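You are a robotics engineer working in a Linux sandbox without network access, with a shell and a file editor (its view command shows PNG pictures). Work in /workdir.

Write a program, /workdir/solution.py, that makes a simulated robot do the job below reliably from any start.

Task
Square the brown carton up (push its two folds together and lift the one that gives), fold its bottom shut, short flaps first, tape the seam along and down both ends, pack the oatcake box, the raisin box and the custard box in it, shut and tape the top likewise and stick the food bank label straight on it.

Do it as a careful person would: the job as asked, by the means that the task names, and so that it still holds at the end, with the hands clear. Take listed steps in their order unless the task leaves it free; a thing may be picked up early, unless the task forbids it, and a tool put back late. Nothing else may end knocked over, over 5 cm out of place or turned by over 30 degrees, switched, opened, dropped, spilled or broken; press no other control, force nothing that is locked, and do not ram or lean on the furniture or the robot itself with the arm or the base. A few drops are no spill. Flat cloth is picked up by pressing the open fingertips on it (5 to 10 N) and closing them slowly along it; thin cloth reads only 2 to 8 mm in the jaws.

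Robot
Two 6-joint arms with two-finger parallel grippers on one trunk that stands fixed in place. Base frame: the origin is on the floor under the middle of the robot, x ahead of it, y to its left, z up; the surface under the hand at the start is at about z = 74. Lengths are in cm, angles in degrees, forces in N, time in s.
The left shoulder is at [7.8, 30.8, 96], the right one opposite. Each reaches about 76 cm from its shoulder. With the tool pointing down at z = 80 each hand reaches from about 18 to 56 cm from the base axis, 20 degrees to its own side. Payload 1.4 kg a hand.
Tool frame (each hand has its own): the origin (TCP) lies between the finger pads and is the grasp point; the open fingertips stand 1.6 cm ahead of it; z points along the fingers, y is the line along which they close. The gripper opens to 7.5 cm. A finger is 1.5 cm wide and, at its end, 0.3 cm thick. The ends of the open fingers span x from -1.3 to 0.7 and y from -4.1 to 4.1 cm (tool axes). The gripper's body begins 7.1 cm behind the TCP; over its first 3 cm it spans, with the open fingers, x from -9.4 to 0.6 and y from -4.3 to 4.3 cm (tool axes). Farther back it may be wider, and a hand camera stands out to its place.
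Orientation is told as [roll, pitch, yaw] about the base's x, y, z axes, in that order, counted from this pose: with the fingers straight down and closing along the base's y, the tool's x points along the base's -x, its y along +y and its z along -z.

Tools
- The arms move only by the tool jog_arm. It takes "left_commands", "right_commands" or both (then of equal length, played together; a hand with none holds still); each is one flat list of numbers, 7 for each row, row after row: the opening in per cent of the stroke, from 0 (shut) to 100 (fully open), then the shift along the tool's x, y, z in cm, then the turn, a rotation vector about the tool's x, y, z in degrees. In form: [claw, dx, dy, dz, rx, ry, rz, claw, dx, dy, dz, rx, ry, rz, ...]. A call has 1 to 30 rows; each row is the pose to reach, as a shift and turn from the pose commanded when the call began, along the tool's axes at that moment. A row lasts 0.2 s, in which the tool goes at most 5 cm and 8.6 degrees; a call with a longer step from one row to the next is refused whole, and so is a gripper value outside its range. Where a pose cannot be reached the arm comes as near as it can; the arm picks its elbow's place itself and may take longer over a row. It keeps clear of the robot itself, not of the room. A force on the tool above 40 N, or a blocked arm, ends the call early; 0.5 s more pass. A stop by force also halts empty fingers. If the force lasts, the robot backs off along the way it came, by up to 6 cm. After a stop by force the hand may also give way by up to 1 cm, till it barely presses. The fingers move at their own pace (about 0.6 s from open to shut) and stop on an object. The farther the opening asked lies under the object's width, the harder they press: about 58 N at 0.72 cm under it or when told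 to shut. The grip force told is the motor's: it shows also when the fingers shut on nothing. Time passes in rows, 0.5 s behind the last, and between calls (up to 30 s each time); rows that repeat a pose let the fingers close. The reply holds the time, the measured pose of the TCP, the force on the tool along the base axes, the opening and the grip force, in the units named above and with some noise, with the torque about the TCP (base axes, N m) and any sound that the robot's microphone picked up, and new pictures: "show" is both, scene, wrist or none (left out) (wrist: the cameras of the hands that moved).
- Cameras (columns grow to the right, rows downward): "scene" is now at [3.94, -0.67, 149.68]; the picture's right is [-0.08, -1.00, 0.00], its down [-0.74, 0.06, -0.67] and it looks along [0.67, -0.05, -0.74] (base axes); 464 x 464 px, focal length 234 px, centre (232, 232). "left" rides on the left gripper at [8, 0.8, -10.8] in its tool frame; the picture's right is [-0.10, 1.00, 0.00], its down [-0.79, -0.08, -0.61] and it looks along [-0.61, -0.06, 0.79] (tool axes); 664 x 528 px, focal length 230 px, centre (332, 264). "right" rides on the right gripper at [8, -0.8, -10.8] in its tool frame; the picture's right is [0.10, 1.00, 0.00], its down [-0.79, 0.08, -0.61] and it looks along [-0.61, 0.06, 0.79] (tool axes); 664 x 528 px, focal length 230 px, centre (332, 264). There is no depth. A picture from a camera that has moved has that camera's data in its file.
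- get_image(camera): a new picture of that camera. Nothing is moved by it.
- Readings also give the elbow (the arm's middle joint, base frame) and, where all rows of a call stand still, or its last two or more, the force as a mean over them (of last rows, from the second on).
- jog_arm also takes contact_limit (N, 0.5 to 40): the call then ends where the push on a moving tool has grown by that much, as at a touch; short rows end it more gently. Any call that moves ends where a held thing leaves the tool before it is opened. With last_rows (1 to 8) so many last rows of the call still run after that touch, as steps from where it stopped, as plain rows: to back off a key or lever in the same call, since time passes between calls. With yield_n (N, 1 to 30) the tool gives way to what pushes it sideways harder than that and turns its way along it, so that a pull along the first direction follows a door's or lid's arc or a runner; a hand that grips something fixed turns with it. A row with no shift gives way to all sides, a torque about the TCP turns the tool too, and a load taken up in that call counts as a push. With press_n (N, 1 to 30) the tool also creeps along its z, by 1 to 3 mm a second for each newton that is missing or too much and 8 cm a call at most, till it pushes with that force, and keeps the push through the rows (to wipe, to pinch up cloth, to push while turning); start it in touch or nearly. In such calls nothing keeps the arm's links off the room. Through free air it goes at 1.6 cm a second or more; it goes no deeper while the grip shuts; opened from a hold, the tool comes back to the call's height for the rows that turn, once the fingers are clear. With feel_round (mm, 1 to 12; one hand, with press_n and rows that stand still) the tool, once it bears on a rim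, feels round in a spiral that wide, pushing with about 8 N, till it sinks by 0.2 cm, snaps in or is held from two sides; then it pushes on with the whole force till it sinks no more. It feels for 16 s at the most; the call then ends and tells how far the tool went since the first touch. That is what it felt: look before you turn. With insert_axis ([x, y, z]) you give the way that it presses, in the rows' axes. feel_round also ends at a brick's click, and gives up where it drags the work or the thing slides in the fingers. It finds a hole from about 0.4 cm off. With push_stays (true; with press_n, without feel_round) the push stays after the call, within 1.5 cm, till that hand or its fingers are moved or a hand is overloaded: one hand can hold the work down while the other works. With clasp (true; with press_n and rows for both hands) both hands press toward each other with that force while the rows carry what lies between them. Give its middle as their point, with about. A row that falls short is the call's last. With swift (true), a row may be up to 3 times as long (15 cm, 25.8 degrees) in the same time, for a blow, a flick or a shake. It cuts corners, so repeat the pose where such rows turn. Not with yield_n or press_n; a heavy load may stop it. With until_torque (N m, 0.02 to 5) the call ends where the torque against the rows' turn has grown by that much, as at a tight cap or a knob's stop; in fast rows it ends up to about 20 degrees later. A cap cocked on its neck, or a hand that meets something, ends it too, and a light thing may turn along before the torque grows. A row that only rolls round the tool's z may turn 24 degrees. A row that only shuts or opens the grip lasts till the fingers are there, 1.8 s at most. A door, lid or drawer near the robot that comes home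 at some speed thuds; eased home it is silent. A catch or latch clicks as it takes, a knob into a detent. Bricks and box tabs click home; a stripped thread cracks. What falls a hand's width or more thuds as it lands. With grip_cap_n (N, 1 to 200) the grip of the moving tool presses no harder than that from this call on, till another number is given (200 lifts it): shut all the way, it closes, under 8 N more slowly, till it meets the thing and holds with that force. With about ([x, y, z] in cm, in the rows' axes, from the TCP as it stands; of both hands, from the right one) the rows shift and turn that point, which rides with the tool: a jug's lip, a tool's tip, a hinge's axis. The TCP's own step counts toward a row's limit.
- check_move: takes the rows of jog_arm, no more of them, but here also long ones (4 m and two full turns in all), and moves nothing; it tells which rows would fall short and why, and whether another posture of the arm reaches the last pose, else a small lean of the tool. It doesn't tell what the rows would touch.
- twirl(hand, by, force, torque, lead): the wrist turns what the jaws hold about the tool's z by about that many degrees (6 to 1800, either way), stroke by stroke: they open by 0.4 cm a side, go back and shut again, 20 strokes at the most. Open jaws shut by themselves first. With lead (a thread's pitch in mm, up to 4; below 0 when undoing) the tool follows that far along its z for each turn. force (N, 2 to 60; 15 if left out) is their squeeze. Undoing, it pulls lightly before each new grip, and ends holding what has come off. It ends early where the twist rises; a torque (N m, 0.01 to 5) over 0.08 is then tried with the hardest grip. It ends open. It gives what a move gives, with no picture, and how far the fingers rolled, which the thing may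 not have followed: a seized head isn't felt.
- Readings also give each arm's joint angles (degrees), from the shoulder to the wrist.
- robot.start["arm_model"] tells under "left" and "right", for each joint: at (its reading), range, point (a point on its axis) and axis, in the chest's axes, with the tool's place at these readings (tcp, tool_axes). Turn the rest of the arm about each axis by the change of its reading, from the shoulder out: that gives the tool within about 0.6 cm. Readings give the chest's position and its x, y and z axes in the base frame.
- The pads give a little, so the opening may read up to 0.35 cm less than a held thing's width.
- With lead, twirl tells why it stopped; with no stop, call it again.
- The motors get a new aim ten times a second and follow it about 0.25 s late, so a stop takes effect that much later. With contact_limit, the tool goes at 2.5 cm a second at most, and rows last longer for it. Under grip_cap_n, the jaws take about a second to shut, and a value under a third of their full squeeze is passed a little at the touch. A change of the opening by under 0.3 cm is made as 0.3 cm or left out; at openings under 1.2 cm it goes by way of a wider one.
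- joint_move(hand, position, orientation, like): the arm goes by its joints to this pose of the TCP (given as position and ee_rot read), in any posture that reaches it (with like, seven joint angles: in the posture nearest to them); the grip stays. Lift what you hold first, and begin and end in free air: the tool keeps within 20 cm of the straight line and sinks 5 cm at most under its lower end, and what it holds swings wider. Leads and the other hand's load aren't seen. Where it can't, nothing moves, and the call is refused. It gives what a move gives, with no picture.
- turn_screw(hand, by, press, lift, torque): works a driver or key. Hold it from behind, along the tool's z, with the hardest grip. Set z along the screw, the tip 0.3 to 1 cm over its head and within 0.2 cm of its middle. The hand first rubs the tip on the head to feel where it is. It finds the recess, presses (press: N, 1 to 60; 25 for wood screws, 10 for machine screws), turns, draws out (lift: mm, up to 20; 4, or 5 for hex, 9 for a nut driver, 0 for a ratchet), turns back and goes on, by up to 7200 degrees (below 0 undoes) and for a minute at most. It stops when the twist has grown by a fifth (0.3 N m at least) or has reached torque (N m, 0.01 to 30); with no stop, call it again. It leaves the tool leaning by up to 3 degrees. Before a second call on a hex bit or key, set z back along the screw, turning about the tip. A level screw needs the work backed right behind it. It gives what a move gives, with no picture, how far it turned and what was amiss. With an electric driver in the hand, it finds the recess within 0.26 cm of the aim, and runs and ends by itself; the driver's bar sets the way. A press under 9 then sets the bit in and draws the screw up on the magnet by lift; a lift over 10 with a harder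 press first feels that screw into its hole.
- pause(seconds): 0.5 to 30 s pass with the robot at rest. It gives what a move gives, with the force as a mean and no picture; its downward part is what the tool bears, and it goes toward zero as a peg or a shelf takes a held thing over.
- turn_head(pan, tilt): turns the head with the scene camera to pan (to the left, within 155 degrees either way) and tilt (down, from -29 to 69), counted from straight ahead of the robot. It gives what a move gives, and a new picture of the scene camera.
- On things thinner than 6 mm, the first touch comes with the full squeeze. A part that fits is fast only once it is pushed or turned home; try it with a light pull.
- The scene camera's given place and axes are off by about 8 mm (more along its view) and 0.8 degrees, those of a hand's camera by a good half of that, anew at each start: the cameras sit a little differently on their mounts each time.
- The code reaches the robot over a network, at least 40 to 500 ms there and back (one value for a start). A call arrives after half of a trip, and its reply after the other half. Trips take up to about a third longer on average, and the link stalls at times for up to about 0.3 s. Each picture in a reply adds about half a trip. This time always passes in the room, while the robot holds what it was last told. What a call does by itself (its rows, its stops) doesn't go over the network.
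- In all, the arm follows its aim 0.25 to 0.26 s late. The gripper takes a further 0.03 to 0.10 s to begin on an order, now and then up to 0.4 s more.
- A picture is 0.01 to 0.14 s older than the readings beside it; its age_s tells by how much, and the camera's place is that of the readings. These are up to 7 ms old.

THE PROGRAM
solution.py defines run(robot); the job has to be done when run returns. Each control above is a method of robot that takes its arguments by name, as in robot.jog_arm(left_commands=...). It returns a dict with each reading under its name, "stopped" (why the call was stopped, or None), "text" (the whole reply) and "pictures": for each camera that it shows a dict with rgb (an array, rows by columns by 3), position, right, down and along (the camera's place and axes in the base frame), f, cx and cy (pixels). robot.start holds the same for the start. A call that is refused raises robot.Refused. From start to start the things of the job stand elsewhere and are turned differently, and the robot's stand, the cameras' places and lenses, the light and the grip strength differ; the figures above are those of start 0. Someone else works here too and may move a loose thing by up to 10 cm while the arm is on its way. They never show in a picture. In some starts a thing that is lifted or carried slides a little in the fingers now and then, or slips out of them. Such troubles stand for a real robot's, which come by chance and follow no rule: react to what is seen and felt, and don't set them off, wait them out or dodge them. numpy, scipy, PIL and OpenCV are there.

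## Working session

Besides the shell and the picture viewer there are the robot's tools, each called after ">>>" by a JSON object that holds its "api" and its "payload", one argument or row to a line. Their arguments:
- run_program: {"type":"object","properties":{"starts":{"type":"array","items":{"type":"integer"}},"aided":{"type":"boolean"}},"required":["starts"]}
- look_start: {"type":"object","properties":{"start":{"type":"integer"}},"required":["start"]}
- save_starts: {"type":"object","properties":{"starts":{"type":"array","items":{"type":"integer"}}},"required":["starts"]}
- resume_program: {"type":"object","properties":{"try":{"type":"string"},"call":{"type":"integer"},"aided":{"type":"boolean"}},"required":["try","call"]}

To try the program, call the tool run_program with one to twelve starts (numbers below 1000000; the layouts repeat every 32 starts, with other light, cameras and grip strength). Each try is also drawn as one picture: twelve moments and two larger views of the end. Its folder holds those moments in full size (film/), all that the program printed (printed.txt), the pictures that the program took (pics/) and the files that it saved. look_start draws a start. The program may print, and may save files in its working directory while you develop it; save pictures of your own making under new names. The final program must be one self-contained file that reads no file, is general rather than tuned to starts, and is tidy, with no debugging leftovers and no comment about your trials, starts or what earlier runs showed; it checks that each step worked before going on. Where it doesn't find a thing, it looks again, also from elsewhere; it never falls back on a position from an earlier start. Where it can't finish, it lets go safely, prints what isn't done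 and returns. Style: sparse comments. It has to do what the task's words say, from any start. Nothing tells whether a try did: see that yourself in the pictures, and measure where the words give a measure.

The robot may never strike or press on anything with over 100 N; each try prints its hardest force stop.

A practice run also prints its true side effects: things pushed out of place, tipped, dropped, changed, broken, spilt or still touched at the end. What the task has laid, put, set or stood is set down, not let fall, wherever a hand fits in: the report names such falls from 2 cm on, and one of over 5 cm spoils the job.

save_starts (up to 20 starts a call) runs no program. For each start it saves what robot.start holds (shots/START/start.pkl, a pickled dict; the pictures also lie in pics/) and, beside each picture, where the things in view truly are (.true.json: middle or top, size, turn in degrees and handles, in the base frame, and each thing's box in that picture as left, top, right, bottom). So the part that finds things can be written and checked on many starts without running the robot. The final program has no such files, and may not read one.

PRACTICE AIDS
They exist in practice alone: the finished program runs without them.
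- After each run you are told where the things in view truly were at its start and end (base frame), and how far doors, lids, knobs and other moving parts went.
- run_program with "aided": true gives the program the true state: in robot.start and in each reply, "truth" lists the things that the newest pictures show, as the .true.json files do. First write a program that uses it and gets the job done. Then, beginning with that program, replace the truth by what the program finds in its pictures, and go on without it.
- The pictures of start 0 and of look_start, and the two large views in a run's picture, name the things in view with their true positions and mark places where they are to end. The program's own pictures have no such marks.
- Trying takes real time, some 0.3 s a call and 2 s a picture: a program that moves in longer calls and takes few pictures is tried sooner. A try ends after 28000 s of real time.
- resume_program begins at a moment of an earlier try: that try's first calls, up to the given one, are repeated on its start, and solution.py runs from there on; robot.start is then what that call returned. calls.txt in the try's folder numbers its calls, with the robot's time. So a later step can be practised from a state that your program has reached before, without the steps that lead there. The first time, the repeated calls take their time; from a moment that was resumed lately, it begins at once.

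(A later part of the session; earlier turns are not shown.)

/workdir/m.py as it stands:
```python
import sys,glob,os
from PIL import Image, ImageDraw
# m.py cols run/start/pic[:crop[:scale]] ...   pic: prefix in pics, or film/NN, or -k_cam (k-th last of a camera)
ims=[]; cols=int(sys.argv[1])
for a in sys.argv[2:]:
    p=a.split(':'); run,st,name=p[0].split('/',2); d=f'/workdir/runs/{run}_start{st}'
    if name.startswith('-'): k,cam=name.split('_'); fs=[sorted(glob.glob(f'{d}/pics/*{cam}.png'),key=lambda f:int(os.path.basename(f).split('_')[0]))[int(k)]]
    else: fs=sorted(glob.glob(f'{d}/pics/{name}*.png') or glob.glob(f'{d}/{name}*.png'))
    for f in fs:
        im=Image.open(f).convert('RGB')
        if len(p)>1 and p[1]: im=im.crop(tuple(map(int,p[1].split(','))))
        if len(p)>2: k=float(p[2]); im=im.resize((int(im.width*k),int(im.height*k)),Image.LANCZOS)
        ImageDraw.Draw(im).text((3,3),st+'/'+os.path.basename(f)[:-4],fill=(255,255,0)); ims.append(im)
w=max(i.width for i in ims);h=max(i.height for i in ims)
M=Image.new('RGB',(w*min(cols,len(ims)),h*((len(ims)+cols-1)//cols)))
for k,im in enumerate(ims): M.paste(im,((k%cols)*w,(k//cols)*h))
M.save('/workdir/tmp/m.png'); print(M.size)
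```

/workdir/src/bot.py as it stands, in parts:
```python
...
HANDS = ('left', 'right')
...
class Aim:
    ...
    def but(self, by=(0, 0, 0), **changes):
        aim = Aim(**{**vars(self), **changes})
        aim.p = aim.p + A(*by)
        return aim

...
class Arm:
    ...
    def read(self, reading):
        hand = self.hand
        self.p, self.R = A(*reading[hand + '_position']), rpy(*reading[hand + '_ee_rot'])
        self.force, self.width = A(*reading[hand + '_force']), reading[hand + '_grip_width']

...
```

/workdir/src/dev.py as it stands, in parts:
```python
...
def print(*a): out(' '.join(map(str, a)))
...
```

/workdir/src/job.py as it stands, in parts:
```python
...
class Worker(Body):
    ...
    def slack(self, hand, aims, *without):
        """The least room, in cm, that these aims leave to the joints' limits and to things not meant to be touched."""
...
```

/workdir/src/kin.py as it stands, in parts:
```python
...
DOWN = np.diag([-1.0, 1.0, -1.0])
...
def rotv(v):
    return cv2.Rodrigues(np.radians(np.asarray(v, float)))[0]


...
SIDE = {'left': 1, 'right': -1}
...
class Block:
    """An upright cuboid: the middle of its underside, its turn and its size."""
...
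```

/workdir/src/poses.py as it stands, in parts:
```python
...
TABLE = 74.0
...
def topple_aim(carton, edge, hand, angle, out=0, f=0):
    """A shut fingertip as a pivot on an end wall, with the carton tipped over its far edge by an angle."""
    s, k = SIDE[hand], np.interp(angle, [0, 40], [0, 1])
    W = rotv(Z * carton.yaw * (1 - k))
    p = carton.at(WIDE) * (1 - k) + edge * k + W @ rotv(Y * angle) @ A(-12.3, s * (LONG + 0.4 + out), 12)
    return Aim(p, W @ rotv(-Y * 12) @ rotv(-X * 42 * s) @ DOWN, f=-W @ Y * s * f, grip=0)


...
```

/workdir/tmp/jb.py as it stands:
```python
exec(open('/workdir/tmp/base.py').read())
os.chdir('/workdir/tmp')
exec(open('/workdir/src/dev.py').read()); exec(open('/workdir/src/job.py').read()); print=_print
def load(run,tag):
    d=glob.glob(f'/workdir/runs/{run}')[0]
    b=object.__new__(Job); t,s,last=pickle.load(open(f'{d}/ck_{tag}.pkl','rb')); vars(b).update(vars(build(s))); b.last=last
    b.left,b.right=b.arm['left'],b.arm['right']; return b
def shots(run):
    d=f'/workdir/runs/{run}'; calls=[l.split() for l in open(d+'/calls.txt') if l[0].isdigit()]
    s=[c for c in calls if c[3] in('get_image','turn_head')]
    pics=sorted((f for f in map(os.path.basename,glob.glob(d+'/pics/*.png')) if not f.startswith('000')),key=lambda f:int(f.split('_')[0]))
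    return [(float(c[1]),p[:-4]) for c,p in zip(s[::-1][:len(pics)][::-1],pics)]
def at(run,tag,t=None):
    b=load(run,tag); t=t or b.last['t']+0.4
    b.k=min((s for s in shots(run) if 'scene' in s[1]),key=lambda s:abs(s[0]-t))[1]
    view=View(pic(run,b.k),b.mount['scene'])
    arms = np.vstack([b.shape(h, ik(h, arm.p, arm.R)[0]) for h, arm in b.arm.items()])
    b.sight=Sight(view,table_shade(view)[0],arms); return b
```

```bash
cd /workdir; cat src/dev.py src/main.py; cat tmp/ckpic.py | head -40
```

```text
import pickle, base64, sys, time
np.set_printoptions(precision=1, suppress=True, linewidth=200)
DRY = False; MOUNT27 = {'left': A(-0.16, 0.27, -0.78, 0, 0, 0), 'right': A(-0.44, -0.14, 0.09, 0, 0, 0)}; WHITE27 = {'left': A(175.4, 164.3, 152.7), 'right': A(200.3, 181.6, 166.)}
KNOWN = ('t:', 'left_', 'right_', 'chest', 'head', 'left joints', 'right joints', 'stops so far')
PTS = {'brown carton': (0, -7.7, 0), 'brown carton left wall': (11.2, 0, 0), 'brown carton right wall': (-11.2, 0, 0), 'brown carton back wall': (0, 7.7, 0)}
def flapstr(T): return ' '.join(''.join(w[0] for w in n.split()[2:]) + f"={t['now']:.0f}" for n, t in sorted(T.items()) if 'now' in t and abs(t['now']) > 1.5 and abs(t['now'] - 90) > 0.7 and n.split()[2:] not in (['back', 'wall'], ['right', 'wall']))
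FULL = open('full.txt', 'w'); _print = print
def out(s, loud=True):
    s = s.replace('  ', ' ').replace('[ ', '['); FULL.write(s + '\n'); FULL.flush()
    if loud: _print(s)
def print(*a): out(' '.join(map(str, a)))
def note(b, tag, *more):
    T = {t['name']: t for t in b.last.get('truth', [])}
    if tag == 'survey': more = [f"{k[:3]}{v.foot[:2]}{v.yaw:.0f}" for k, v in b.things.items() if k != 'carton']
    if tag == 'carton': c = b.things['carton']; more = [c.foot[:2], round(c.yaw, 1), f"h{c.size[2]:.1f} a{c.angle:.0f} fit{c.fit:.2f}"]
    if tag in ('roller', 'roll', 'lined') and 'handles' in T.get('red tape gun', ()):
        g = T['red tape gun']; h = A(*g['handles'][0]); d = A(*g['centre']) - h
        ex = unit(rotv(X * 10.5) @ d); r = h + 23.4 * ex - 3.4 * np.cross(-X, ex)
        W = [A(*t['centre']) for n, t in T.items() if n in ('brown carton left wall', 'brown carton right wall')]
        F = [A(*t['centre']) for n, t in T.items() if n.split()[2:] in ([s, 'bottom' if b.hinge > 15 else 'top', 'flap'] for s in ('front', 'back'))]
        more = (*more, 'true', r - Z * (TABLE + b.hinge), g['tilt'], 'walls', [w[:2].tolist() for w in W], np.mean(F, 0)[:2] if len(F) == 2 else '')
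    s = f"[{tag} t{b.last['t']:.0f}] " + ' '.join(f"{m[:3]}{T[m]['centre']} y{T[m]['yaw']:.0f} t{T[m]['tilt']}" if isinstance(m, str) and m in T else f'{m:.2f}' if isinstance(m, float) else str(m) for m in more)
    for h, a in b.arm.items():
        if norm(a.aim.p - REST[h].p) > 1: s += f" {h[0].upper()}e{a.point(a.aim.at) - a.aim.p}"
    out(s + ' ' + flapstr(T), tag in LOUD)
LOUD = ()
_take = Body.take
def take(s, reply):
    for l in reply['text'].split('\n'):
        if l and not l.startswith(KNOWN): out(f"   ! t{reply['t']:.0f} " + l[:200], 'heard' not in l or 'thud' in l)
    return _take(s, reply)
Body.take = take
_standing = standing
def standing(*a): f = _standing(*a); f.key = a; return f
def plain(v):
    if isinstance(v, Form): return {'__form': getattr(v, 'key', None) or next(k for k in ('FLAT_FORM', 'TUBE_FORM', 'LYING_FORM', 'LIMP_FORM') if globals()[k] is v)}
    if isinstance(v, dict): return {k: plain(x) for k, x in v.items()}
    if isinstance(v, (list, tuple)): return type(v)(plain(x) for x in v)
    if type(v).__name__ in globals() and hasattr(v, '__dict__'): return {'__class': type(v).__name__, **plain({k: x for k, x in vars(v).items() if k not in ('sight', 'robot', 'last', 'left', 'right') and not k.startswith('_')})}
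    return v
def build(v):
        if '__form' in v: k = v['__form']; return globals()[k] if isinstance(k, str) else standing(*(k + k[-1:] if len(k) == 3 else k))
        d = {k: build(x) for k, x in v.items() if k != '__class'}
        if '__class' in v:
            o = object.__new__(globals()[v['__class']]); o.__dict__.update(d); return o
        return d
    if isinstance(v, (list, tuple)): return type(v)(build(x) for x in v)
    return v
def checkpoint(b, tag):
    if not DRY: pickle.dump((b.last['t'], plain(b), {k: v for k, v in b.last.items() if k != 'pictures'}), open(f'ck_{tag}.pkl', 'wb'))
def restore(robot):
    b = object.__new__(Job); b.robot = robot
    vars(b).update(vars(build(pickle.loads(base64.b64decode(RESUME))[1])))
    b.left, b.right = b.arm['left'], b.arm['right']
    if not isinstance(b.mount, dict): b.mount = {'scene': b.mount, **MOUNT27}; b.white = WHITE27
    for a in b.arm.values(): vars(a).setdefault('loose', False)
    vars(b).setdefault('holder', None); vars(b).setdefault('missed', []); vars(b).setdefault('fallen', False); vars(b).setdefault('limp', STAGE in TAGS[:5])
    if STAGE == 'upend': b.form = LIMP_FORM
    b.take(b.robot.start); b.look(); return b

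TAGS = 'begin clear room square upend short1 long1 tape1 tape2 topple upright pack1 pack2 pack3 short2 long2 tape3 tape4 label smooth stow'.split()
def run(robot):
    b = restore(robot) if RESUME else Job(robot); stages = list(zip(TAGS, b.plan()))
    if RESUME: stages = stages[TAGS.index(STAGE) + 1:]
    for tag, (_, f, *args) in stages:
        try: b.attempt(f, *args, tries=TRIES)
        except Trouble as e: print('TROUBLE', tag, e, b.last['t']); break
        out(f"== {tag} {b.last['t']}", False); checkpoint(b, tag)
        if tag == UNTIL: break
    print('END', tag, b.last['t'])
    robot.get_image(camera='scene'); robot.turn_head(pan=150, tilt=-20)
exec(open('/workdir/tmp/jb.py').read())
import sys,subprocess
# ckpic.py cols crop run/start@tag...
args=[]
for a in sys.argv[3:]:
    rs,tag=a.split('@'); run,st=rs.split('/'); r=f'{run}_start{st}'
    t=float(tag) if tag[0].isdigit() else load(r,tag).last['t']+0.4
    k=min((s for s in shots(r) if 'scene' in s[1] and s[0]>=t-1),key=lambda s:abs(s[0]-t))[1]
    args.append(f'{rs}/{k}:{sys.argv[2]}')
subprocess.run(['python3','/workdir/m.py',sys.argv[1],*args])
```

```bash
cd /workdir; python3 tmp/ckpic.py 3 110,110,360,330:2 142/18@614 142/18@637 142/18@684 && grep -n -A12 "== tape2" runs/142_start5/full.txt | cut -c1-150 | grep -v survey; grep -n -B4 "did not tip" runs/142_start28/full.txt runs/142_start5/full.txt | grep -v survey| cut -c1-150
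```

```text
(1500, 440)
201:== tape2 571.5
203-[carton t572] [38.3 -0.7] -1.10 h18.0 a-1 fit1.00 
205-[carton t572] [38.3 -0.7] -1.10 h18.0 a-1 fit1.00 
206-[unmoved t576] carton [0.1 0. ] -0.40 0.99 Le[-0.3 0. -0.2] Re[-0.  0. -0.3] bbf=88 btf=2 lbf=94 rbf=92
207-[clasp t581] -0.25 Le[0.1 0. 0.2] Re[-0.1 -0.1 -0.2] bbf=88 lbf=94 rbf=92
208-[toppled t587] Le[-0.1 -0.3 0.7] Re[-0.3 0.1 0.1] bbf=88 lbf=94 rbf=92
210-[carton t593] [49.7 -0.8] -1.10 h15.8 a-1 fit0.98 
211-topple: the carton did not tip over
213-[carton t593] [48.7 -0.9] -1.10 h18.0 a-1 fit1.00 
runs/142_start28/full.txt-192-[clasp t541] -0.16 Le[-0.1 0.2 -0.1] Re[0.3 -0.1 0.3] bbf=89 lbf=94 lw=88 rbf=94
runs/142_start28/full.txt-193-[toppled t547] Le[-0.4 -0.  0.1] Re[-0.2 0.3 0.4] bbf=89 lbf=94 lw=88 rbf=94
runs/142_start28/full.txt-195-[carton t552] [50.1 -0.8] -0.40 h15.8 a-0 fit0.98 
runs/142_start28/full.txt:196:topple: the carton did not tip over
--
runs/142_start5/full.txt-207-[clasp t581] -0.25 Le[0.1 0. 0.2] Re[-0.1 -0.1 -0.2] bbf=88 lbf=94 rbf=92
runs/142_start5/full.txt-208-[toppled t587] Le[-0.1 -0.3 0.7] Re[-0.3 0.1 0.1] bbf=88 lbf=94 rbf=92
runs/142_start5/full.txt-210-[carton t593] [49.7 -0.8] -1.10 h15.8 a-1 fit0.98 
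runs/142_start5/full.txt:211:topple: the carton did not tip over
--
runs/142_start5/full.txt-220-[clasp t621] -0.27 Le[-0.1 0.1 -0.1] Re[0.2 -0.  0.1] bbf=88 lbf=94 rbf=92
runs/142_start5/full.txt-221-[toppled t627] Le[-0.5 -0.2 0.2] Re[-0.2 0.2 0.3] bbf=88 lbf=94 rbf=92
runs/142_start5/full.txt-223-[carton t633] [50.2 -0.8] -0.40 h15.8 a-0 fit0.98 
runs/142_start5/full.txt:224:topple: the carton did not tip over
--
runs/142_start5/full.txt-233-[clasp t662] -0.27 Le[-0.2 -0.  0. ] Re[-0.1 -0.1 -0.1] bbf=88 lbf=94 rbf=92
runs/142_start5/full.txt-234-[toppled t667] Le[-0.2 -0.2 0.5] Re[-0.4 0.2 0.2] bbf=88 lbf=94 rbf=92
runs/142_start5/full.txt-236-[carton t673] [50. -0.8] -0.80 h15.8 a-1 fit0.98 
runs/142_start5/full.txt:237:topple: the carton did not tip over
```

View /workdir/tmp/m.png

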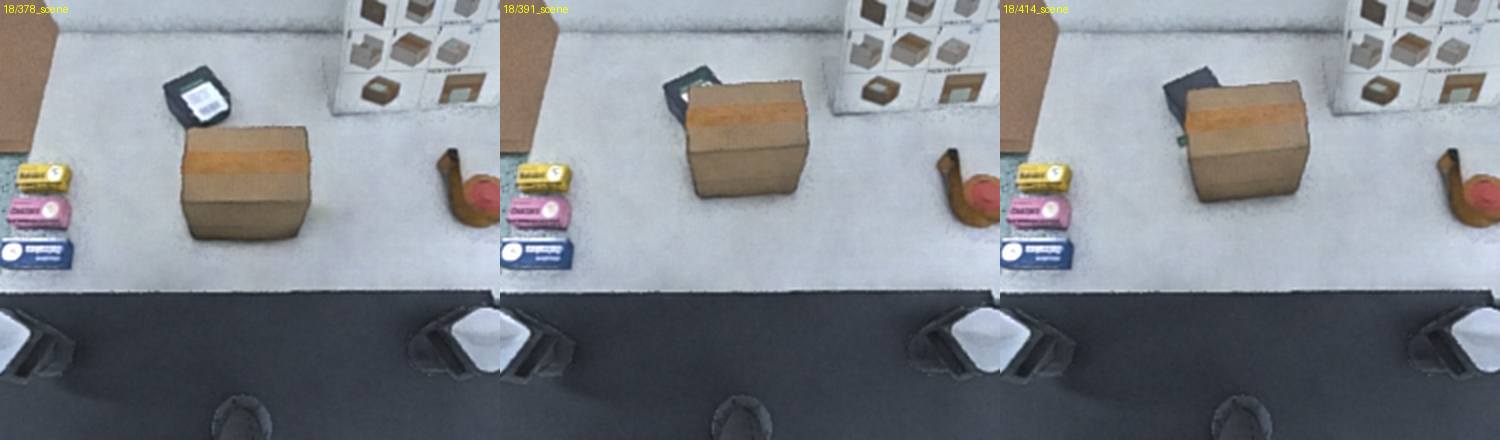

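```bash
cd /workdir; cat tmp/jb.py | head -30; cat > tmp/top1.py <<'E'
exec(open('/workdir/tmp/jb.py').read())
b=load('142_start18','tape2')
for cx in (36.5,39,41.6):
  carton=Block((cx,-1,TABLE),0,b.form.size); edge=carton.at(-6)
  for side in (42,50,58):
    print('cx',cx,'side',side)
    for ang in (0,20,40,55,70,90):
        row=[]
        for pitch in (-55,-45,-35,-25,-12,0,10,20,30,40):
            sl=[]
            for h in HANDS:
                a=topple_aim(carton,edge,h,ang,0,7)
                a=a.but(R=rotv(Y*pitch)@rotv(-X*side*SIDE[h])@DOWN)
                sl.append(b.slack(h,[a],*b.things))
            row.append(min(sl))
        print(ang,np.array(row))
E
python3 tmp/top1.py
```

```text
exec(open('/workdir/tmp/base.py').read())
os.chdir('/workdir/tmp')
exec(open('/workdir/src/dev.py').read()); exec(open('/workdir/src/job.py').read()); print=_print
def load(run,tag):
    d=glob.glob(f'/workdir/runs/{run}')[0]
    b=object.__new__(Job); t,s,last=pickle.load(open(f'{d}/ck_{tag}.pkl','rb')); vars(b).update(vars(build(s))); b.last=last
    b.left,b.right=b.arm['left'],b.arm['right']; return b
def shots(run):
    d=f'/workdir/runs/{run}'; calls=[l.split() for l in open(d+'/calls.txt') if l[0].isdigit()]
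    s=[c for c in calls if c[3] in('get_image','turn_head')]
    pics=sorted((f for f in map(os.path.basename,glob.glob(d+'/pics/*.png')) if not f.startswith('000')),key=lambda f:int(f.split('_')[0]))
    return [(float(c[1]),p[:-4]) for c,p in zip(s[::-1][:len(pics)][::-1],pics)]
def at(run,tag,t=None):
    b=load(run,tag); t=t or b.last['t']+0.4
    b.k=min((s for s in shots(run) if 'scene' in s[1]),key=lambda s:abs(s[0]-t))[1]
    view=View(pic(run,b.k),b.mount['scene'])
    arms = np.vstack([b.shape(h, ik(h, arm.p, arm.R)[0]) for h, arm in b.arm.items()])
    b.sight=Sight(view,table_shade(view)[0],arms); return b
cx 36.5 side 42
0 [ 1.   1.   2.   3.9  6.8  9.5 11.8 11.2  7.6  4. ]
20 [-0.5  1.6  3.8  6.1  9.  11.5 13.1  9.8  6.5  3.2]
40 [ 0.8  3.1  5.3  7.5 10.2 12.6 12.2  9.   5.9  2.9]
55 [ 3.1  4.5  6.5  8.7 11.7 14.4 10.9  7.4  3.8  0.4]
70 [  6.6   7.3   8.7  10.6  13.4  14.1  10.1   6.    2.  -16. ]
90 [  9.5  11.3  12.   13.3  15.4  11.3   8.1   4.7 -11.2 -30.4]
cx 36.5 side 50
0 [ 1.9  1.8  2.2  3.6  6.   8.6 10.7 11.9  8.8  5.3]
20 [ 0.1  1.1  3.   5.1  7.8 10.3 12.2 10.9  7.6  4.5]
40 [ 0.2  2.2  4.3  6.4  9.  11.4 12.4 10.1  7.1  4.1]
55 [ 3.7  4.6  6.1  8.  10.7 12.8 12.   8.5  5.1  1.7]
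70 [  7.4   7.8   8.8  10.3  12.7  12.8  11.1   7.2   3.3 -11.4]
90 [ 10.3  12.1  12.5  13.4  13.1  11.8   8.9   6.    1.3 -21.5]
cx 36.5 side 58
0 [3.  2.7 2.7 3.5 5.4 7.5 9.5 9.4 9.1 6.4]
20 [1.  1.2 2.4 4.2 6.6 9.  9.8 9.4 8.7 5.6]
40 [ 0.4  1.5  3.3  5.2  7.7 10.   9.8  9.4  8.2  5.2]
55 [ 4.5  4.8  5.9  7.4  9.8 10.1  9.8  9.4  6.2  3. ]
70 [ 8.2  8.4  9.  10.1 10.3 10.   9.8  8.3  4.6  0.9]
90 [ 11.   10.9  10.7  10.5  10.2  10.    9.5   7.    2.7 -15.4]
cx 39 side 42
0 [ 3.4  3.4  4.2  5.8  8.6 11.3 13.5 10.   6.1  2.3]
20 [ 1.7  2.8  4.8  7.  10.  12.7 12.3  8.7  5.2  1.8]
40 [ 1.6  3.6  5.8  8.  11.  13.5 11.5  8.1  4.8  1.5]
55 [  5.4   6.4   8.1  10.2  13.1  13.8  10.    6.2   2.4 -13.9]
70 [  8.7   9.6  10.9  12.6  15.3  12.5   8.8   4.5   0.1 -23.5]
90 [ 11.5  13.8  14.4  15.7  13.    8.9   5.6   2.4 -24.1 -37.9]
cx 39 side 50
0 [ 4.   4.2  4.6  5.8  8.  10.4 12.4 11.1  7.3  3.6]
20 [ 2.4  3.   4.5  6.3  9.  11.6 12.4  9.8  6.4  3.1]
40 [ 2.   3.2  5.1  7.1  9.9 12.4 12.4  9.2  5.9  2.8]
55 [ 6.   6.7  8.   9.7 12.3 12.8 11.   7.3  3.7  0.1]
70 [  9.2  10.1  11.   12.5  13.2  12.8   9.9   5.7   1.6 -17.8]
90 [ 12.4  14.1  13.8  13.5  13.1   9.4   6.4   3.6 -15.3 -37. ]
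cx 39 side 58
0 [5.  5.2 5.2 5.8 7.5 9.6 9.8 9.5 8.4 4.9]
20 [ 3.5  3.4  4.4  5.8  8.1 10.1  9.8  9.4  7.5  4.3]
40 [ 2.6  3.3  4.6  6.3  8.7 10.1  9.8  9.4  7.1  4. ]
55 [ 6.9  7.1  8.   9.3 10.3 10.1  9.8  8.4  4.9  1.5]
70 [ 10.1  10.9  10.7  10.5  10.3  10.    9.8   6.8   2.9 -12.9]
90 [ 10.9  10.8  10.6  10.4  10.2   9.7   7.    4.5   0.1 -27. ]
cx 41.6 side 42
0 [ 5.3  6.   6.7  8.1 10.7 13.3 12.7  8.6  4.5  0.4]
20 [ 4.2  4.9  6.5  8.6 11.5 14.2 11.3  7.5  3.8  0.1]
40 [  3.7   5.    7.    9.2  12.1  14.2  10.6   7.    3.4 -10.2]
55 [  7.7   8.6  10.1  12.   14.9  12.9   8.8   4.8   0.7 -20.3]
70 [ 10.6  12.   13.2  14.8  14.   10.1   7.    2.6 -17.8 -41.6]
90 [ 13.6  16.3  16.9  15.1  10.5   6.3   3.1 -15.1 -30.3 -37.9]
cx 41.6 side 50
0 [ 6.   6.8  7.1  8.2 10.2 12.6 12.4  9.7  5.7  1.8]
20 [ 4.9  5.3  6.5  8.1 10.7 12.8 12.4  8.6  5.   1.5]
40 [ 4.3  5.2  6.7  8.5 11.2 12.8 11.7  8.1  4.7  1.3]
55 [  8.4   9.   10.1  11.7  13.2  12.8   9.9   6.    2.1 -15.3]
70 [ 11.2  12.6  13.4  13.5  13.1  10.8   7.9   3.9 -12.2 -27.4]
90 [ 14.3  14.   13.7  13.4  10.7   6.8   3.8   0.7 -29.3 -37. ]
cx 41.6 side 58
0 [ 7.   7.7  7.7  8.3  9.9 10.   9.8  9.5  6.9  3.1]
20 [ 6.1  5.9  6.6  7.8  9.9 10.1  9.8  9.5  6.2  2.7]
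40 [ 5.1  5.4  6.5  8.  10.3 10.1  9.8  9.2  5.8  2.5]
55 [  9.1   9.5  10.2  10.5  10.3  10.    9.8   7.1   3.3 -10.9]
70 [ 11.   10.8  10.7  10.5  10.2  10.    8.7   5.1   0.8 -20.6]
90 [ 10.9  10.7  10.6  10.4  10.2   7.1   4.4   1.9 -28.3 -36.2]
```

```bash
cd /workdir; sed -n 530,976p src/job.py
```

```text
        """Brings fingertips onto flaps; aims gives their poses by how far off the card they are."""
        self.travel(**aims(3))
        if confirm:
            self.confirm_carton()
        self.go(**aims(1.5))
        self.steady(*aims(0))
        self.go(**aims(0), step=1)

    def crease(self, carton, long, hands, angles, brace=None):
        """Folds flaps, matching the fingers' push to how far they lag; a hand that braces the carton feels it slide."""
        others = {h: arm.aim.but(p=arm.point()) for h, arm in self.arm.items() if h not in hands and arm.aim.f.any()}
        push, resist, slide, down, across = 5.5 if long else 4, 0, 0, dict.fromkeys(hands, 0), carton.W @ X
        for angle in angles:
            for _ in range(5 if angle < 70 else 3):
                aims = {h: flap_aim(carton, self.hinge, h, long, angle, 0, push, down[h]) for h in hands}
                sideways = sum(aim.f for aim in aims.values()) * (0.6, 0.6, 0) + across * resist
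                self.go(**{h: aim.but(across * np.clip(slide, -1, 1)) for h, aim in aims.items()},
                        **{h: aim.but(f=aim.f - sideways) for h, aim in others.items()}, step=1)
                slide = (self.arm[brace].point() - others[brace].p) @ across if brace else 0
                off = {h: self.arm[h].point(aim.at) - aim.p - across * slide for h, aim in aims.items()}
                lag = np.mean([flap_axes(carton, h, long, angle)[0] @ off[h] for h in hands])
                note(self, 'crease' if long else 'crs', angle, round(lag, 2), round(push, 1), round(resist, 1), A(*down.values()), 'brown carton')
                for h in hands:
                    down[h] = np.clip(down[h] + 1.5 * (off[h][2] - lag * sin(angle)), -2 * max(cos(angle), 0), 3)
                if not long and angle < 80:
                    lag = max(flap_axes(carton, h, long, angle - 15)[0] @ off[h] for h in hands) - 0.2
                push, resist = np.clip(push + 1.8 * lag, 2, 12 if long else 7), np.clip(resist + 2 * slide, -5, 5)
                if lag < 0.45:
                    break
            if not -5 < lag < 2 or not long and min(flap_axes(carton, h, long, angle)[1] @ off[h] for h in hands) < -3:
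                raise Trouble('a flap does not follow the finger')

    def leave_flaps(self, carton, long, angles):
        self.go(**{h: [flap_aim(carton, self.hinge, h, long, a, 1.5) for a in np.linspace(angle - 12, 45, 5)] for h, angle in angles.items()}, step=1.5)

    def fold_short(self):
        """Bends the short flaps well past level, so that they stay down; boxes inside stop the right one."""
        def within_reach(hand):
            return self.slack(hand, [flap_aim(carton, self.hinge, hand, False, *at) for at in ((0, 3), (90, 0), (159, 0))], 'carton') > 0.5

        carton, before, open_form = self.find_carton(), self.form, standing(self.hinge, 0, 0, 0)
        if not (self.limp and abs(carton.yaw) < 18 and all(map(within_reach, HANDS))):
            carton = self.position()
        deep = ['left'] if self.packed else HANDS
        self.touch_flaps(lambda out: {h: flap_aim(carton, self.hinge, h, False, 0, out) for h in HANDS})
        self.crease(carton, False, HANDS, (14, 24, 34, 46, 60, 75, 92))
        self.crease(carton, False, deep, (110, 130, 147, 159))
        self.wait(4)
        self.leave_flaps(carton, False, {h: 159 if h in deep else 92 for h in HANDS})
        self.both(lambda h: flap_aim(carton, self.hinge, h, False, 40, 4), step=2)
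        note(self, 'short')
        carton = self.find_carton(standing(self.hinge, 90, 0, 0), open_form)
        if self.form is open_form:
            self.expect(carton, before)
            raise Trouble('a short flap still stands')
        self.limp = False

    def long_flaps(self):
        """Finds the carton, and by how much each hand's flap is folded: the near one is the left hand's."""
        forms = {standing(self.hinge, 90, near, far): far for near, far in product((0, 25, 53), repeat=2)}
        carton = self.find_carton(*forms)
        note(self, 'flaps', self.sight.near_flap(carton, self.hinge), forms[self.form])
        return {'left': self.sight.near_flap(carton, self.hinge), 'right': forms[self.form]}

    def fold_far(self, carton, start):
        """The right hand folds the empty carton's far flap while the left one braces the near wall."""
        def flap(*more):
            return flap_aim(carton, self.hinge, 'right', True, *more)

        def wall(*more):
            return flap_aim(carton, self.hinge, 'left', True, 0, *more).but(carton.W @ A(0, -5, -7.3))

        self.touch_flaps(lambda out: {'left': wall(out), 'right': flap(start, out)})
        self.go(wall(0, 1))
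        self.crease(carton, True, ['right'], [a for a in LONG_STEPS if a > start], 'left')
        self.go(wall(0), flap(90, 0, 9))
        self.wait(4)
        self.leave_flaps(carton, True, {'right': 90})
        self.go(wall(3), self.right.aim.but((-1, -6, 3)), step=2)

    def fold_near(self, carton, start):
        """The left hand folds the near flap while the right one holds the carton down by the far one."""
        def press(z, f=0):
            return Aim(carton.at(2.8 + min(z, 3) ** 2 / 9, -4, self.hinge + z), carton.W @ lean(90, 32), f=-Z * f, grip=0)

        self.touch_flaps(lambda out: {'left': flap_aim(carton, self.hinge, 'left', True, start, out + 0.7), 'right': press(4 + out)})
        self.go(right=[press(2, 3), press(0.4, 8), press(0.4, 15)], step=1)
        self.crease(carton, True, ['left'], [a for a in LONG_STEPS if a > start], 'right')
        self.go(flap_aim(carton, self.hinge, 'left', True, 90, 0, 9), press(0.4, 9))
        self.wait(4)
        self.leave_flaps(carton, True, {'left': 90})
        self.go(self.left.aim.but((0, 3, 3)), [press(0.4), press(7), press(7).but(-Y * 5)], step=1.5)

    def fold_packed(self, carton, start):
        """The right hand keeps its short flap down under the near flap; the left then steadies the carton on that one."""
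        def flap(hand):
            return lambda out: {hand: flap_aim(carton, self.hinge, hand, True, start[hand], out)}

        def short(*more):
            return flap_aim(carton, self.hinge, 'right', False, *more).but(carton.W @ X * 2.6, R=carton.W @ lean(90, 32), at=TIP, grip=0)

        aside = Block(carton.at(0, 5), carton.yaw, carton.size)
        self.touch_flaps(lambda out: {**flap('left')(out), 'right': short(45, out)})
        self.go(right=[short(70, 0, 2), short(95, 0, 11)], step=1)
        note(self, 'anchor')
        if self.right.point()[2] < self.right.aim.p[2] - 1.3:
            self.go(right=short(125, 0, 0, 11), step=1)
        self.crease(carton, True, ['left'], [a for a in LONG_STEPS[:8] if a > start['left']])
        self.go(right=[short(85), short(50, 3), short(30, 5)], step=1.5)
        self.crease(carton, True, ['left'], LONG_STEPS[8:])
        self.leave_flaps(carton, True, {'left': 90})
        self.go([flap_aim(aside, self.hinge, 'left', True, *more) for more in ((45, 1.5), (56,), (74, 0, 3), (90, 0, 11))], step=1.2)
        self.touch_flaps(flap('right'), False)
        self.crease(carton, True, ['right'], [a for a in LONG_STEPS if a > start['right']])
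        self.go(flap_aim(aside, self.hinge, 'left', True, 90, 0, 9), flap_aim(carton, self.hinge, 'right', True, 90, 0, 9))
        self.wait(4)
        self.leave_flaps(carton, True, {'right': 90})
        self.leave_flaps(aside, True, {'left': 90})
        self.go(self.left.aim.but((0, 3, 4)), self.right.aim.but((-1, -6, 3)))

    def fold_long(self):
        for _ in range(4):
            folded = self.long_flaps()
            if min(folded.values()) > 30:
                return
            carton, start = self.position(), {h: np.clip(angle - 12, 0, 40) for h, angle in folded.items()}
            if self.packed:
                self.fold_packed(carton, start)
            elif folded['right'] < 30:
                self.fold_far(carton, start['right'])
            else:
                self.fold_near(carton, start['left'])
            note(self, 'short')
        raise Trouble('a long flap still stands')

    def hold(self, carton):
        """Presses both long flaps shut under the left hand's open jaws."""
        above = carton.size[2] - self.hinge
        self.travel(hold_aim(carton, self.hinge, above + 3))
        self.confirm_carton()
        self.steady('left')
        self.go([hold_aim(carton, self.hinge, min(z, above), f) for z, f in ((4, 0), (2, 3), (0.4, 8), (0.4, 15))], step=1)
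        note(self, 'held')
        if abs(self.left.point()[2] - self.left.aim.p[2]) > 1.3:
            raise Trouble('the flaps do not lie flat')
        self.things['carton'] = Block(carton.foot, carton.yaw, (*carton.size[:2], self.hinge + 0.3))

    # ------------------------------------------------------------ tape

    def confirm_gun(self, gun):
        return self.unmoved('tape gun', gun, self.peer('right').gun(Block(gun.at(6), 0, (36, 36, 6))), 2.5)

    def swivel_gun(self, to):
        """Slides and turns the gun on the table toward a place, as far as the wrist allows."""
        def within_reach(t, turn):
            return all(swivel_aim(blend(gun, to, k, 360), turn).joints('right')[1] > 2 for k in np.linspace(0, t, 9))

        gun = self.things['gun']
        share, turn = next((way for way in product((1, 0.75, 0.5, 0.25), (0, 180)) if within_reach(*way)), (0, 0))
        if not share:
            raise Trouble('the tape gun is out of reach')
        way = [blend(gun, to, t, 360) for t in np.linspace(0, share, 5)]
        self.travel(right=swivel_aim(gun, turn, 8, 100))
        self.confirm_gun(gun)
        self.go(right=swivel_aim(gun, turn), step=2)
        self.go(right=swivel_aim(gun, turn, 0, 0), hold=3, grip_cap_n=200)
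        if not 1.5 < self.right.width < 3.6:
            raise Trouble('missed the tape gun')
        self.go(right=[swivel_aim(place, turn, 0.5) for place in way] + [swivel_aim(way[-1], turn)], step=1, turn=3)
        self.go(right=swivel_aim(way[-1], turn, 0, 100), hold=2)
        self.go(right=swivel_aim(way[-1], turn, 8))
        self.things['gun'] = way[-1]
        self.survey()

    def gun_slack(self, gun):
        return self.slack('right', [gun_aim(gun, up) for up in (0, 8)], 'gun')

    def gun_station(self, gun):
        """The nearest place for the gun where the hand can take it the way it tapes with."""
        places = [Gun(gun.foot + (x, y, 0), yaw) for x, y, yaw in product(range(-10, 7, 2), range(-10, 11, 2), range(20, 61, 5))]
        others = self.blocks('gun')[1:] + [Block(self.spot.foot, 0, (40, 54, 10))]
        for place in sorted(places, key=lambda g: norm(g.at(9.5) - gun.at(9.5)) + abs(g.yaw - gun.yaw) / 6):
            if place.at(-9)[0] > self.edge and self.gun_slack(place) > 3.5 and min(b.gap(place.rim()) for b in others) > 2:
                return place
        raise Trouble('no place to take the tape gun from')

    def grip_gun(self, gun, width):
        self.go(right=self.right.aim.but(grip=0), hold=4, grip_cap_n=200)
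        note(self, 'gun', self.right.width)
        if abs(self.right.width - width) > 1.1:
            raise Trouble('missed the tape gun')
        aim, rim = self.right.aim, gun.rim()
        del self.things['gun']
        self.right.held = np.column_stack([(rim[:, :3] - aim.p) @ aim.R, rim[:, 3]])
        self.right.load = 4.5, (gun.at(10.3, 0, 2.1) - aim.p) @ aim.R

    def lay_gun(self, place, aim, *away):
        self.travel(right=aim.but(Z * 8), step=3, turn=6)
        note(self, 'gundown', 'red tape gun', self.right.p, self.right.width)
        self.go(right=[aim.but(Z * 3), aim.but(Z * 0.5)], step=1.2)
        self.right.held = self.right.load = self.put_down = None
        self.go(right=aim.but(Z * 0.2), step=1)
        self.go(right=aim.but(Z * 0.2, grip=away[0].grip), hold=3)
        self.things['gun'] = place
        self.go(right=away, step=1.5)

    def fetch_gun(self, gun):
        """Brings a fallen gun a step on: from its wrong side onto its edge, from there onto its right side, and then back."""
        def carried(aim, place):
            turn = place.axes @ gun.axes.T
            down = Aim(place.hub + turn @ (aim.p - gun.hub), turn @ aim.R, TCP, grip=0)
            return [down] + [down.but(Z * up - down.R[:, 2] * 4.5, grip=100) for up in (0, 8)]

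        def rating(aim, place):
            room = min(place.rim()[:, 0].min() - self.edge - 5, *(b.gap(place.rim()) - 3 for b in self.blocks('gun')[1:]))
            room = min(room, self.slack('right', carried(aim, place), 'gun'), 0.5 if place.lie[0] == 180 else 3)
            return room + reach[aim] - norm(place.hub - self.gun_home.at(6)) / 20

        roll = gun.lie[0]
        goals = {0: [(40, (0, 0))], 90: [(65, (24, gun.lie[1]))], 180: [(-115, (267, 51)), (55, (180, 0))]}[roll]
        reach = {aim: min(self.slack('right', [aim], 'gun'), 1) for aim in (fallen_aim(gun, turn) for turn in (0, 180))}
        places = [Tumbled((x, y, TABLE), yaw + by, lie) for (yaw, lie), x, y, by in product(goals, range(38, 60, 3), range(-52, -33, 4), (0, -15, 15))]
        aim, place = max(product(reach, places), key=lambda way: rating(*way))
        note(self, 'fetch', gun.lie, gun.foot, gun.yaw, gun.fit, 'red tape gun', place.foot, place.yaw, rating(aim, place))
        above = eased('right', aim.but(Z * 7))
        self.travel(right=above)
        self.go(right=eased('right', aim.but(Z * 4.5)))
        self.steady('right')
        self.go(right=aim, step=1)
        self.grip_gun(gun, 5.4 if roll == 90 else 2.5)
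        self.put_down = lambda: self.lay_gun(place, *carried(aim, place))
        self.go(right=above.but(grip=0), step=2)
        self.put_down()
        self.fallen = roll > 0
        self.survey()

    def ready_gun(self):
        self.survey()
        self.gun_home = self.gun_home or self.things['gun']
        for _ in range(8):
            gun = self.things['gun']
            if self.fallen:
                self.fetch_gun(gun)
            elif self.gun_slack(gun) < 1:
                self.swivel_gun(self.gun_station(gun))
            else:
                return
        raise Trouble('the tape gun does not come to lie within reach')

    def stow_gun(self):
        """Leaves the gun as it was found."""
        for _ in range(3):
            self.survey()
            gun, home = self.things['gun'], self.gun_home
            if norm(gun.at(9.5) - home.at(9.5)) < 3 and abs(wrap(gun.yaw - home.yaw)) < 15:
                return
            self.swivel_gun(home)
        raise Trouble('the tape gun is not back in its place')

    def take_gun(self):
        gun = self.things['gun']
        self.travel(right=gun_aim(gun, 8))
        self.go(right=gun_aim(gun, 3.5))
        seen = self.confirm_gun(gun)
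        self.go(right=gun_aim(seen, 3))
        self.steady('right')
        self.go(right=gun_aim(seen), step=1.2)
        place = seen if self.gun_slack(gun) > 2 else self.gun_station(gun)
        self.grip_gun(seen, 2.5)
        self.put_down = lambda: self.lay_gun(place, gun_aim(place, 0, 0), gun_aim(place, 8))
        self.go(right=gun_aim(seen, 8, 0), step=2)
        note(self, 'gunup', 'red tape gun', self.right.p)

    def run_tape(self, carton):
        """Lays tape up the right end wall and along the seam to just past its middle."""
        def aim(*more):
            return roller_aim(carton, self.hinge, roller, *more)

        def roll(y, z, fy=0, fz=0, **options):
            self.go(hold_aim(carton, self.hinge, 0.4, 15, 0.6 * fy), aim(y, z, fy, fz), step=0.7, **options)
            at = carton.W.T @ (self.right.point(roller) - carton.at(z=self.hinge))
            note(self, 'roll', round(y, 1), round(z, 1), fy, fz, at)
            return at[1:]

        roller, low, off = GUN_GRIP.T @ (ROLLER - HANDLE), max(-6.5, 5 - self.hinge), -LONG - 5
        beside = aim(off - 4, 6 - self.hinge).but(X * max(self.edge + 15 - carton.foot[0], 0))
        self.travel(right=beside.but(R=rotv(Y * 15) @ beside.R), step=3, turn=6)
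        self.go(right=aim(off, 4.2), step=2.5)
        self.steady('right')
        seen = self.peer('left').roller(carton, self.hinge, off)
        note(self, 'roller', seen is not None and seen - self.right.point(roller))
        if seen is None:
            raise Trouble('the tape gun sits askew in the hand')
        roller = self.right.R.T @ (seen - self.right.p)
        self.go(right=aim(off + 0.7, low), step=2)
        self.steady('right')
        self.right.way_out = [aim(off, 0), aim(off - 1, 5)]
        for y in np.arange(off + 3, off + 9, 0.8):
            wall = roll(y, low, hold=1)[0]
            if y - wall > 1.3:
                break
        else:
            raise Trouble('the roller did not meet the wall')
        pressed = min(roll(wall, low, 6.5)[0], wall + 1)
        roll(pressed, low, 6.5)
        roll(pressed, -1, 6.5)
        for z in np.arange(-0.2, 4.5, 0.6):
            y, top = roll(wall, z, 2.5)
            if y > wall + 1.8:
                break
        else:
            raise Trouble('the roller did not get over the edge')
        top = min(top, 1.6)
        roll(wall + 2.8, top - 0.3, 0, -2)
        for y in (2.6, 2.4):
            top = roll(wall + y, top - 0.3, 0, -7.5)[1] + 0.2
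        if top < -0.7:
            raise Trouble('the roller slipped off the edge')
        self.right.way_out = []
        roll(wall + 14.4, top, 0.9, -7.5)
        self.go(right=[aim(wall + 14.4, top), aim(wall + 13, top + 4), aim(wall + 4, top + 6)], step=1.2)

    def tape_end(self, second):
        self.ready_gun()
        carton = self.position(taped_end=second)
        self.hold(carton)
        self.take_gun()
        self.run_tape(carton)
        self.put_down()
        self.go([hold_aim(carton, self.hinge, 0.4), hold_aim(carton, self.hinge, 5)], step=1.2)
        self.travel(REST['left'], inspect_aim(carton, self.hinge))
        down, before = self.peer('right').tape_down(carton, self.hinge), self.form
        carton = self.find_carton(standing(self.hinge), before)
        along = min(self.sight.taped(carton, self.hinge + 0.3, side) for side in (-1, 1)[:1 + second])
        note(self, 'taped', along, down)
        if along < 0.9 or down < 3:
            self.expect(carton, before)
            raise Trouble('the tape does not cover the seam and the end')
        self.expect(carton, standing(self.hinge))

    # ------------------------------------------------------------ packing

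    def pack(self, name):
        self.position()
        options = pack_grasps(name)
        if not self.grasps(name, options) and self.park(name):
            self.position()
        if not self.grasps(name, options):
            raise Trouble(f'no hold on the {name}')
        carton = self.things['carton']
        aims = pack_way(carton, BOXES[name], len(self.packed))
        self.lift_box(name, self.grasps(name, options)[0])
        self.travel(aims[0], step=3)
        self.steady('left')
        self.confirm_carton()
        for i, aim in enumerate(aims[1:]):
            self.left.way_out = aims[i::-1]
            self.go(aim, step=1.2)
            note(self, 'pack', name)
            short = self.left.p[2] - aim.p[2]
            if short > 3:
                raise Trouble(f'the {name} does not go in')
        if len(self.packed) == 1 and short > 1.2:  # a finger stands on the first box: edge that one aside
            self.go([aims[-1].but(carton.W @ A(x, 0, short + z)) for x, z in ((0, 0), (-1.8, 0), (-1.8, 0.8), (0, 0.8))] + aims[-1:], step=0.8)
            note(self, 'pack', name, 'aside')
        self.release(1)
        self.leave('left')
        note(self, 'pack', name)
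        if not self.peer('left').patches(name, Block(carton.foot, carton.yaw, (15, 22, 8)), 8, 2):
            raise Trouble(f'the {name} is not in the carton')
        self.packed.append(name)

    # ------------------------------------------------------------ label

    def take_label(self):
        """Pinches the end that overhangs the feeder and peels the label off; returns the hand and its tilt."""
        def rating(hand, tilt):
            way = [label_aim(label, hand, *at, 50, tilt) for at in ((-3, 2), (1.4, -0.7), (2.3, 0.7), (-2, 12))]
            return min(self.slack(hand, way, 'feeder'), 2.5) - tilt / 50

        self.find_label(True)
        label = self.label
        hand, tilt = max(product(HANDS, (48, 55, 62, 68)), key=lambda way: rating(*way) - (way[1] < 55))
        self.travel(**{hand: label_aim(label, hand, -3, 2, 50, tilt)})
        label = self.unmoved('label', label, self.peer(hand).label_again(label, self.arm[hand].R), 2.5)
        self.one(hand, label_aim(label, hand, -1.2, 0.9, 50, tilt))
        self.steady(hand)
        self.one(hand, label_aim(label, hand, 1.4, -0.7, 50, tilt), step=1)
        self.arm[hand].loose = True
        self.one(hand, label_aim(label, hand, 1.8, -0.1, 12, tilt), hold=2)
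        self.one(hand, label_aim(label, hand, 2.3, 0.7, 0, tilt), hold=5, grip_cap_n=15)
        note(self, 'pinch', hand, tilt, 'food bank label')
        self.one(hand, [label_aim(label, hand, 1.7, 4, 0, tilt), label_aim(label, hand, -2, 12, 0, tilt)], step=1.5)
        self.arm[hand].held = np.array([[0, 0, 4, 4], [0, 1.5 * SIDE[hand], 8.5, 4]])
        return hand, tilt

    def stick_label(self):
        limit = self.things['feeder'].corners()[:, 0].min() - 21
        carton = self.position(Block((max(min(39, limit), self.edge + 9, 33), -1, TABLE), 0, LABEL))
        hand, tilt = self.holder = self.holder or self.take_label()
        other, s = HANDS[hand == 'left'], SIDE[hand]
        hover, goal = (Block(carton.at(x, s * y, UPRIGHT + 0.2), carton.yaw, LABEL) for x, y in ((-2.5, 5), (2.6, 0)))
        self.travel(**{hand: stick_aim(hover, hand, tilt, -3, 11)})
        self.steady(hand)
        self.confirm_carton()
        end = Block(hover.at(0, -5.5 * s, 3), hover.yaw, LABEL)
        seen = self.sight.label_end(end, s)
        note(self, 'over', 'food bank label', carton.yaw, seen and seen.foot - end.foot, seen and seen.yaw)
        self.arm[hand].held = self.holder = None
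        if seen is None:
            self.arm[hand].loose = False
            raise Trouble('the label is not in the hand')
        place = goal
        self.one(hand, stick_aim(place, hand, tilt, -3, 10.5))
        self.steady(hand)
        self.one(hand, [stick_aim(place, hand, tilt, -9.7 * (1 - cos(a)), 0.7 + 9.7 * sin(a)) for a in (48, 36, 24, 12, 0)], step=0.8)
        note(self, 'laid', 'food bank label')
        self.travel(**{other: rub_aim(goal, other, 0, 4, 5)})
        self.one(other, [rub_aim(goal, other, 0, *more) for more in ((3.8, 0), (3.8, 0, 6), (3.8, 1), (0.3, 1.5), (0.3, 0), (0.3, 0, 9))], step=1)
        self.one(hand, stick_aim(place, hand, tilt, 0.3, 1.2, 20), hold=3)
        self.one(hand, [stick_aim(place, hand, tilt, 4.5, 1.2, 20), stick_aim(place, hand, tilt, 12, 6, 20)], step=0.8)
        self.arm[hand].loose = False
        self.one(other, [rub_aim(goal, other, 0, 0.3, up) for up in (0, 1.5, 6)], step=1.5)

    def smooth_label(self):
        """Presses the label down all over, and checks that it lies straight."""
        carton = self.position()
        label = self.sight.stuck_label(carton, Block(carton.at(z=UPRIGHT + 0.2), carton.yaw, LABEL))
        note(self, 'done', 'food bank label', carton.yaw, label and label.foot - carton.foot, label and label.yaw)
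        if label is None or abs(wrap(label.yaw - carton.yaw, 180)) > 8:
            raise Trouble('the label does not lie straight on the top')
        self.travel(rub_aim(label, 'left', 0, -3.8, 4))
        self.confirm_carton()
        for y, x in product((-3.8, 0, 3.8), (-2.2, 2.2)):
            self.go([rub_aim(label, 'left', x, y, *more) for more in ((1.5,), (0,), (0, 6), (0,), (1.5,))], step=1.5)
        self.go(self.left.aim.but(Z * 4))

    def plan(self):
        def shut(end):
            return [(f'fold the {end} short flaps', self.fold_short), (f'fold the {end} long flaps', self.fold_long),
                    (f'tape one end of the {end}', self.tape_end, False), (f'tape the other end of the {end}', self.tape_end, True)]

        return [('find the things', self.begin), ('clear the table', self.clear_table), ('make room', self.make_room),
                ('square the carton up', self.square_up), ('stand it on end', self.stand_up, UPTURNED, TUBE_FORM), *shut('bottom'),
                ('tip it over', self.topple), ('stand it upright', self.stand_up, UPRIGHT, LYING_FORM),
                *((f'pack the {name}', self.pack, name) for name in BOXES), *shut('top'),
                ('stick the label on', self.stick_label), ('press the label down', self.smooth_label), ('put the tape gun back', self.stow_gun)]
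```

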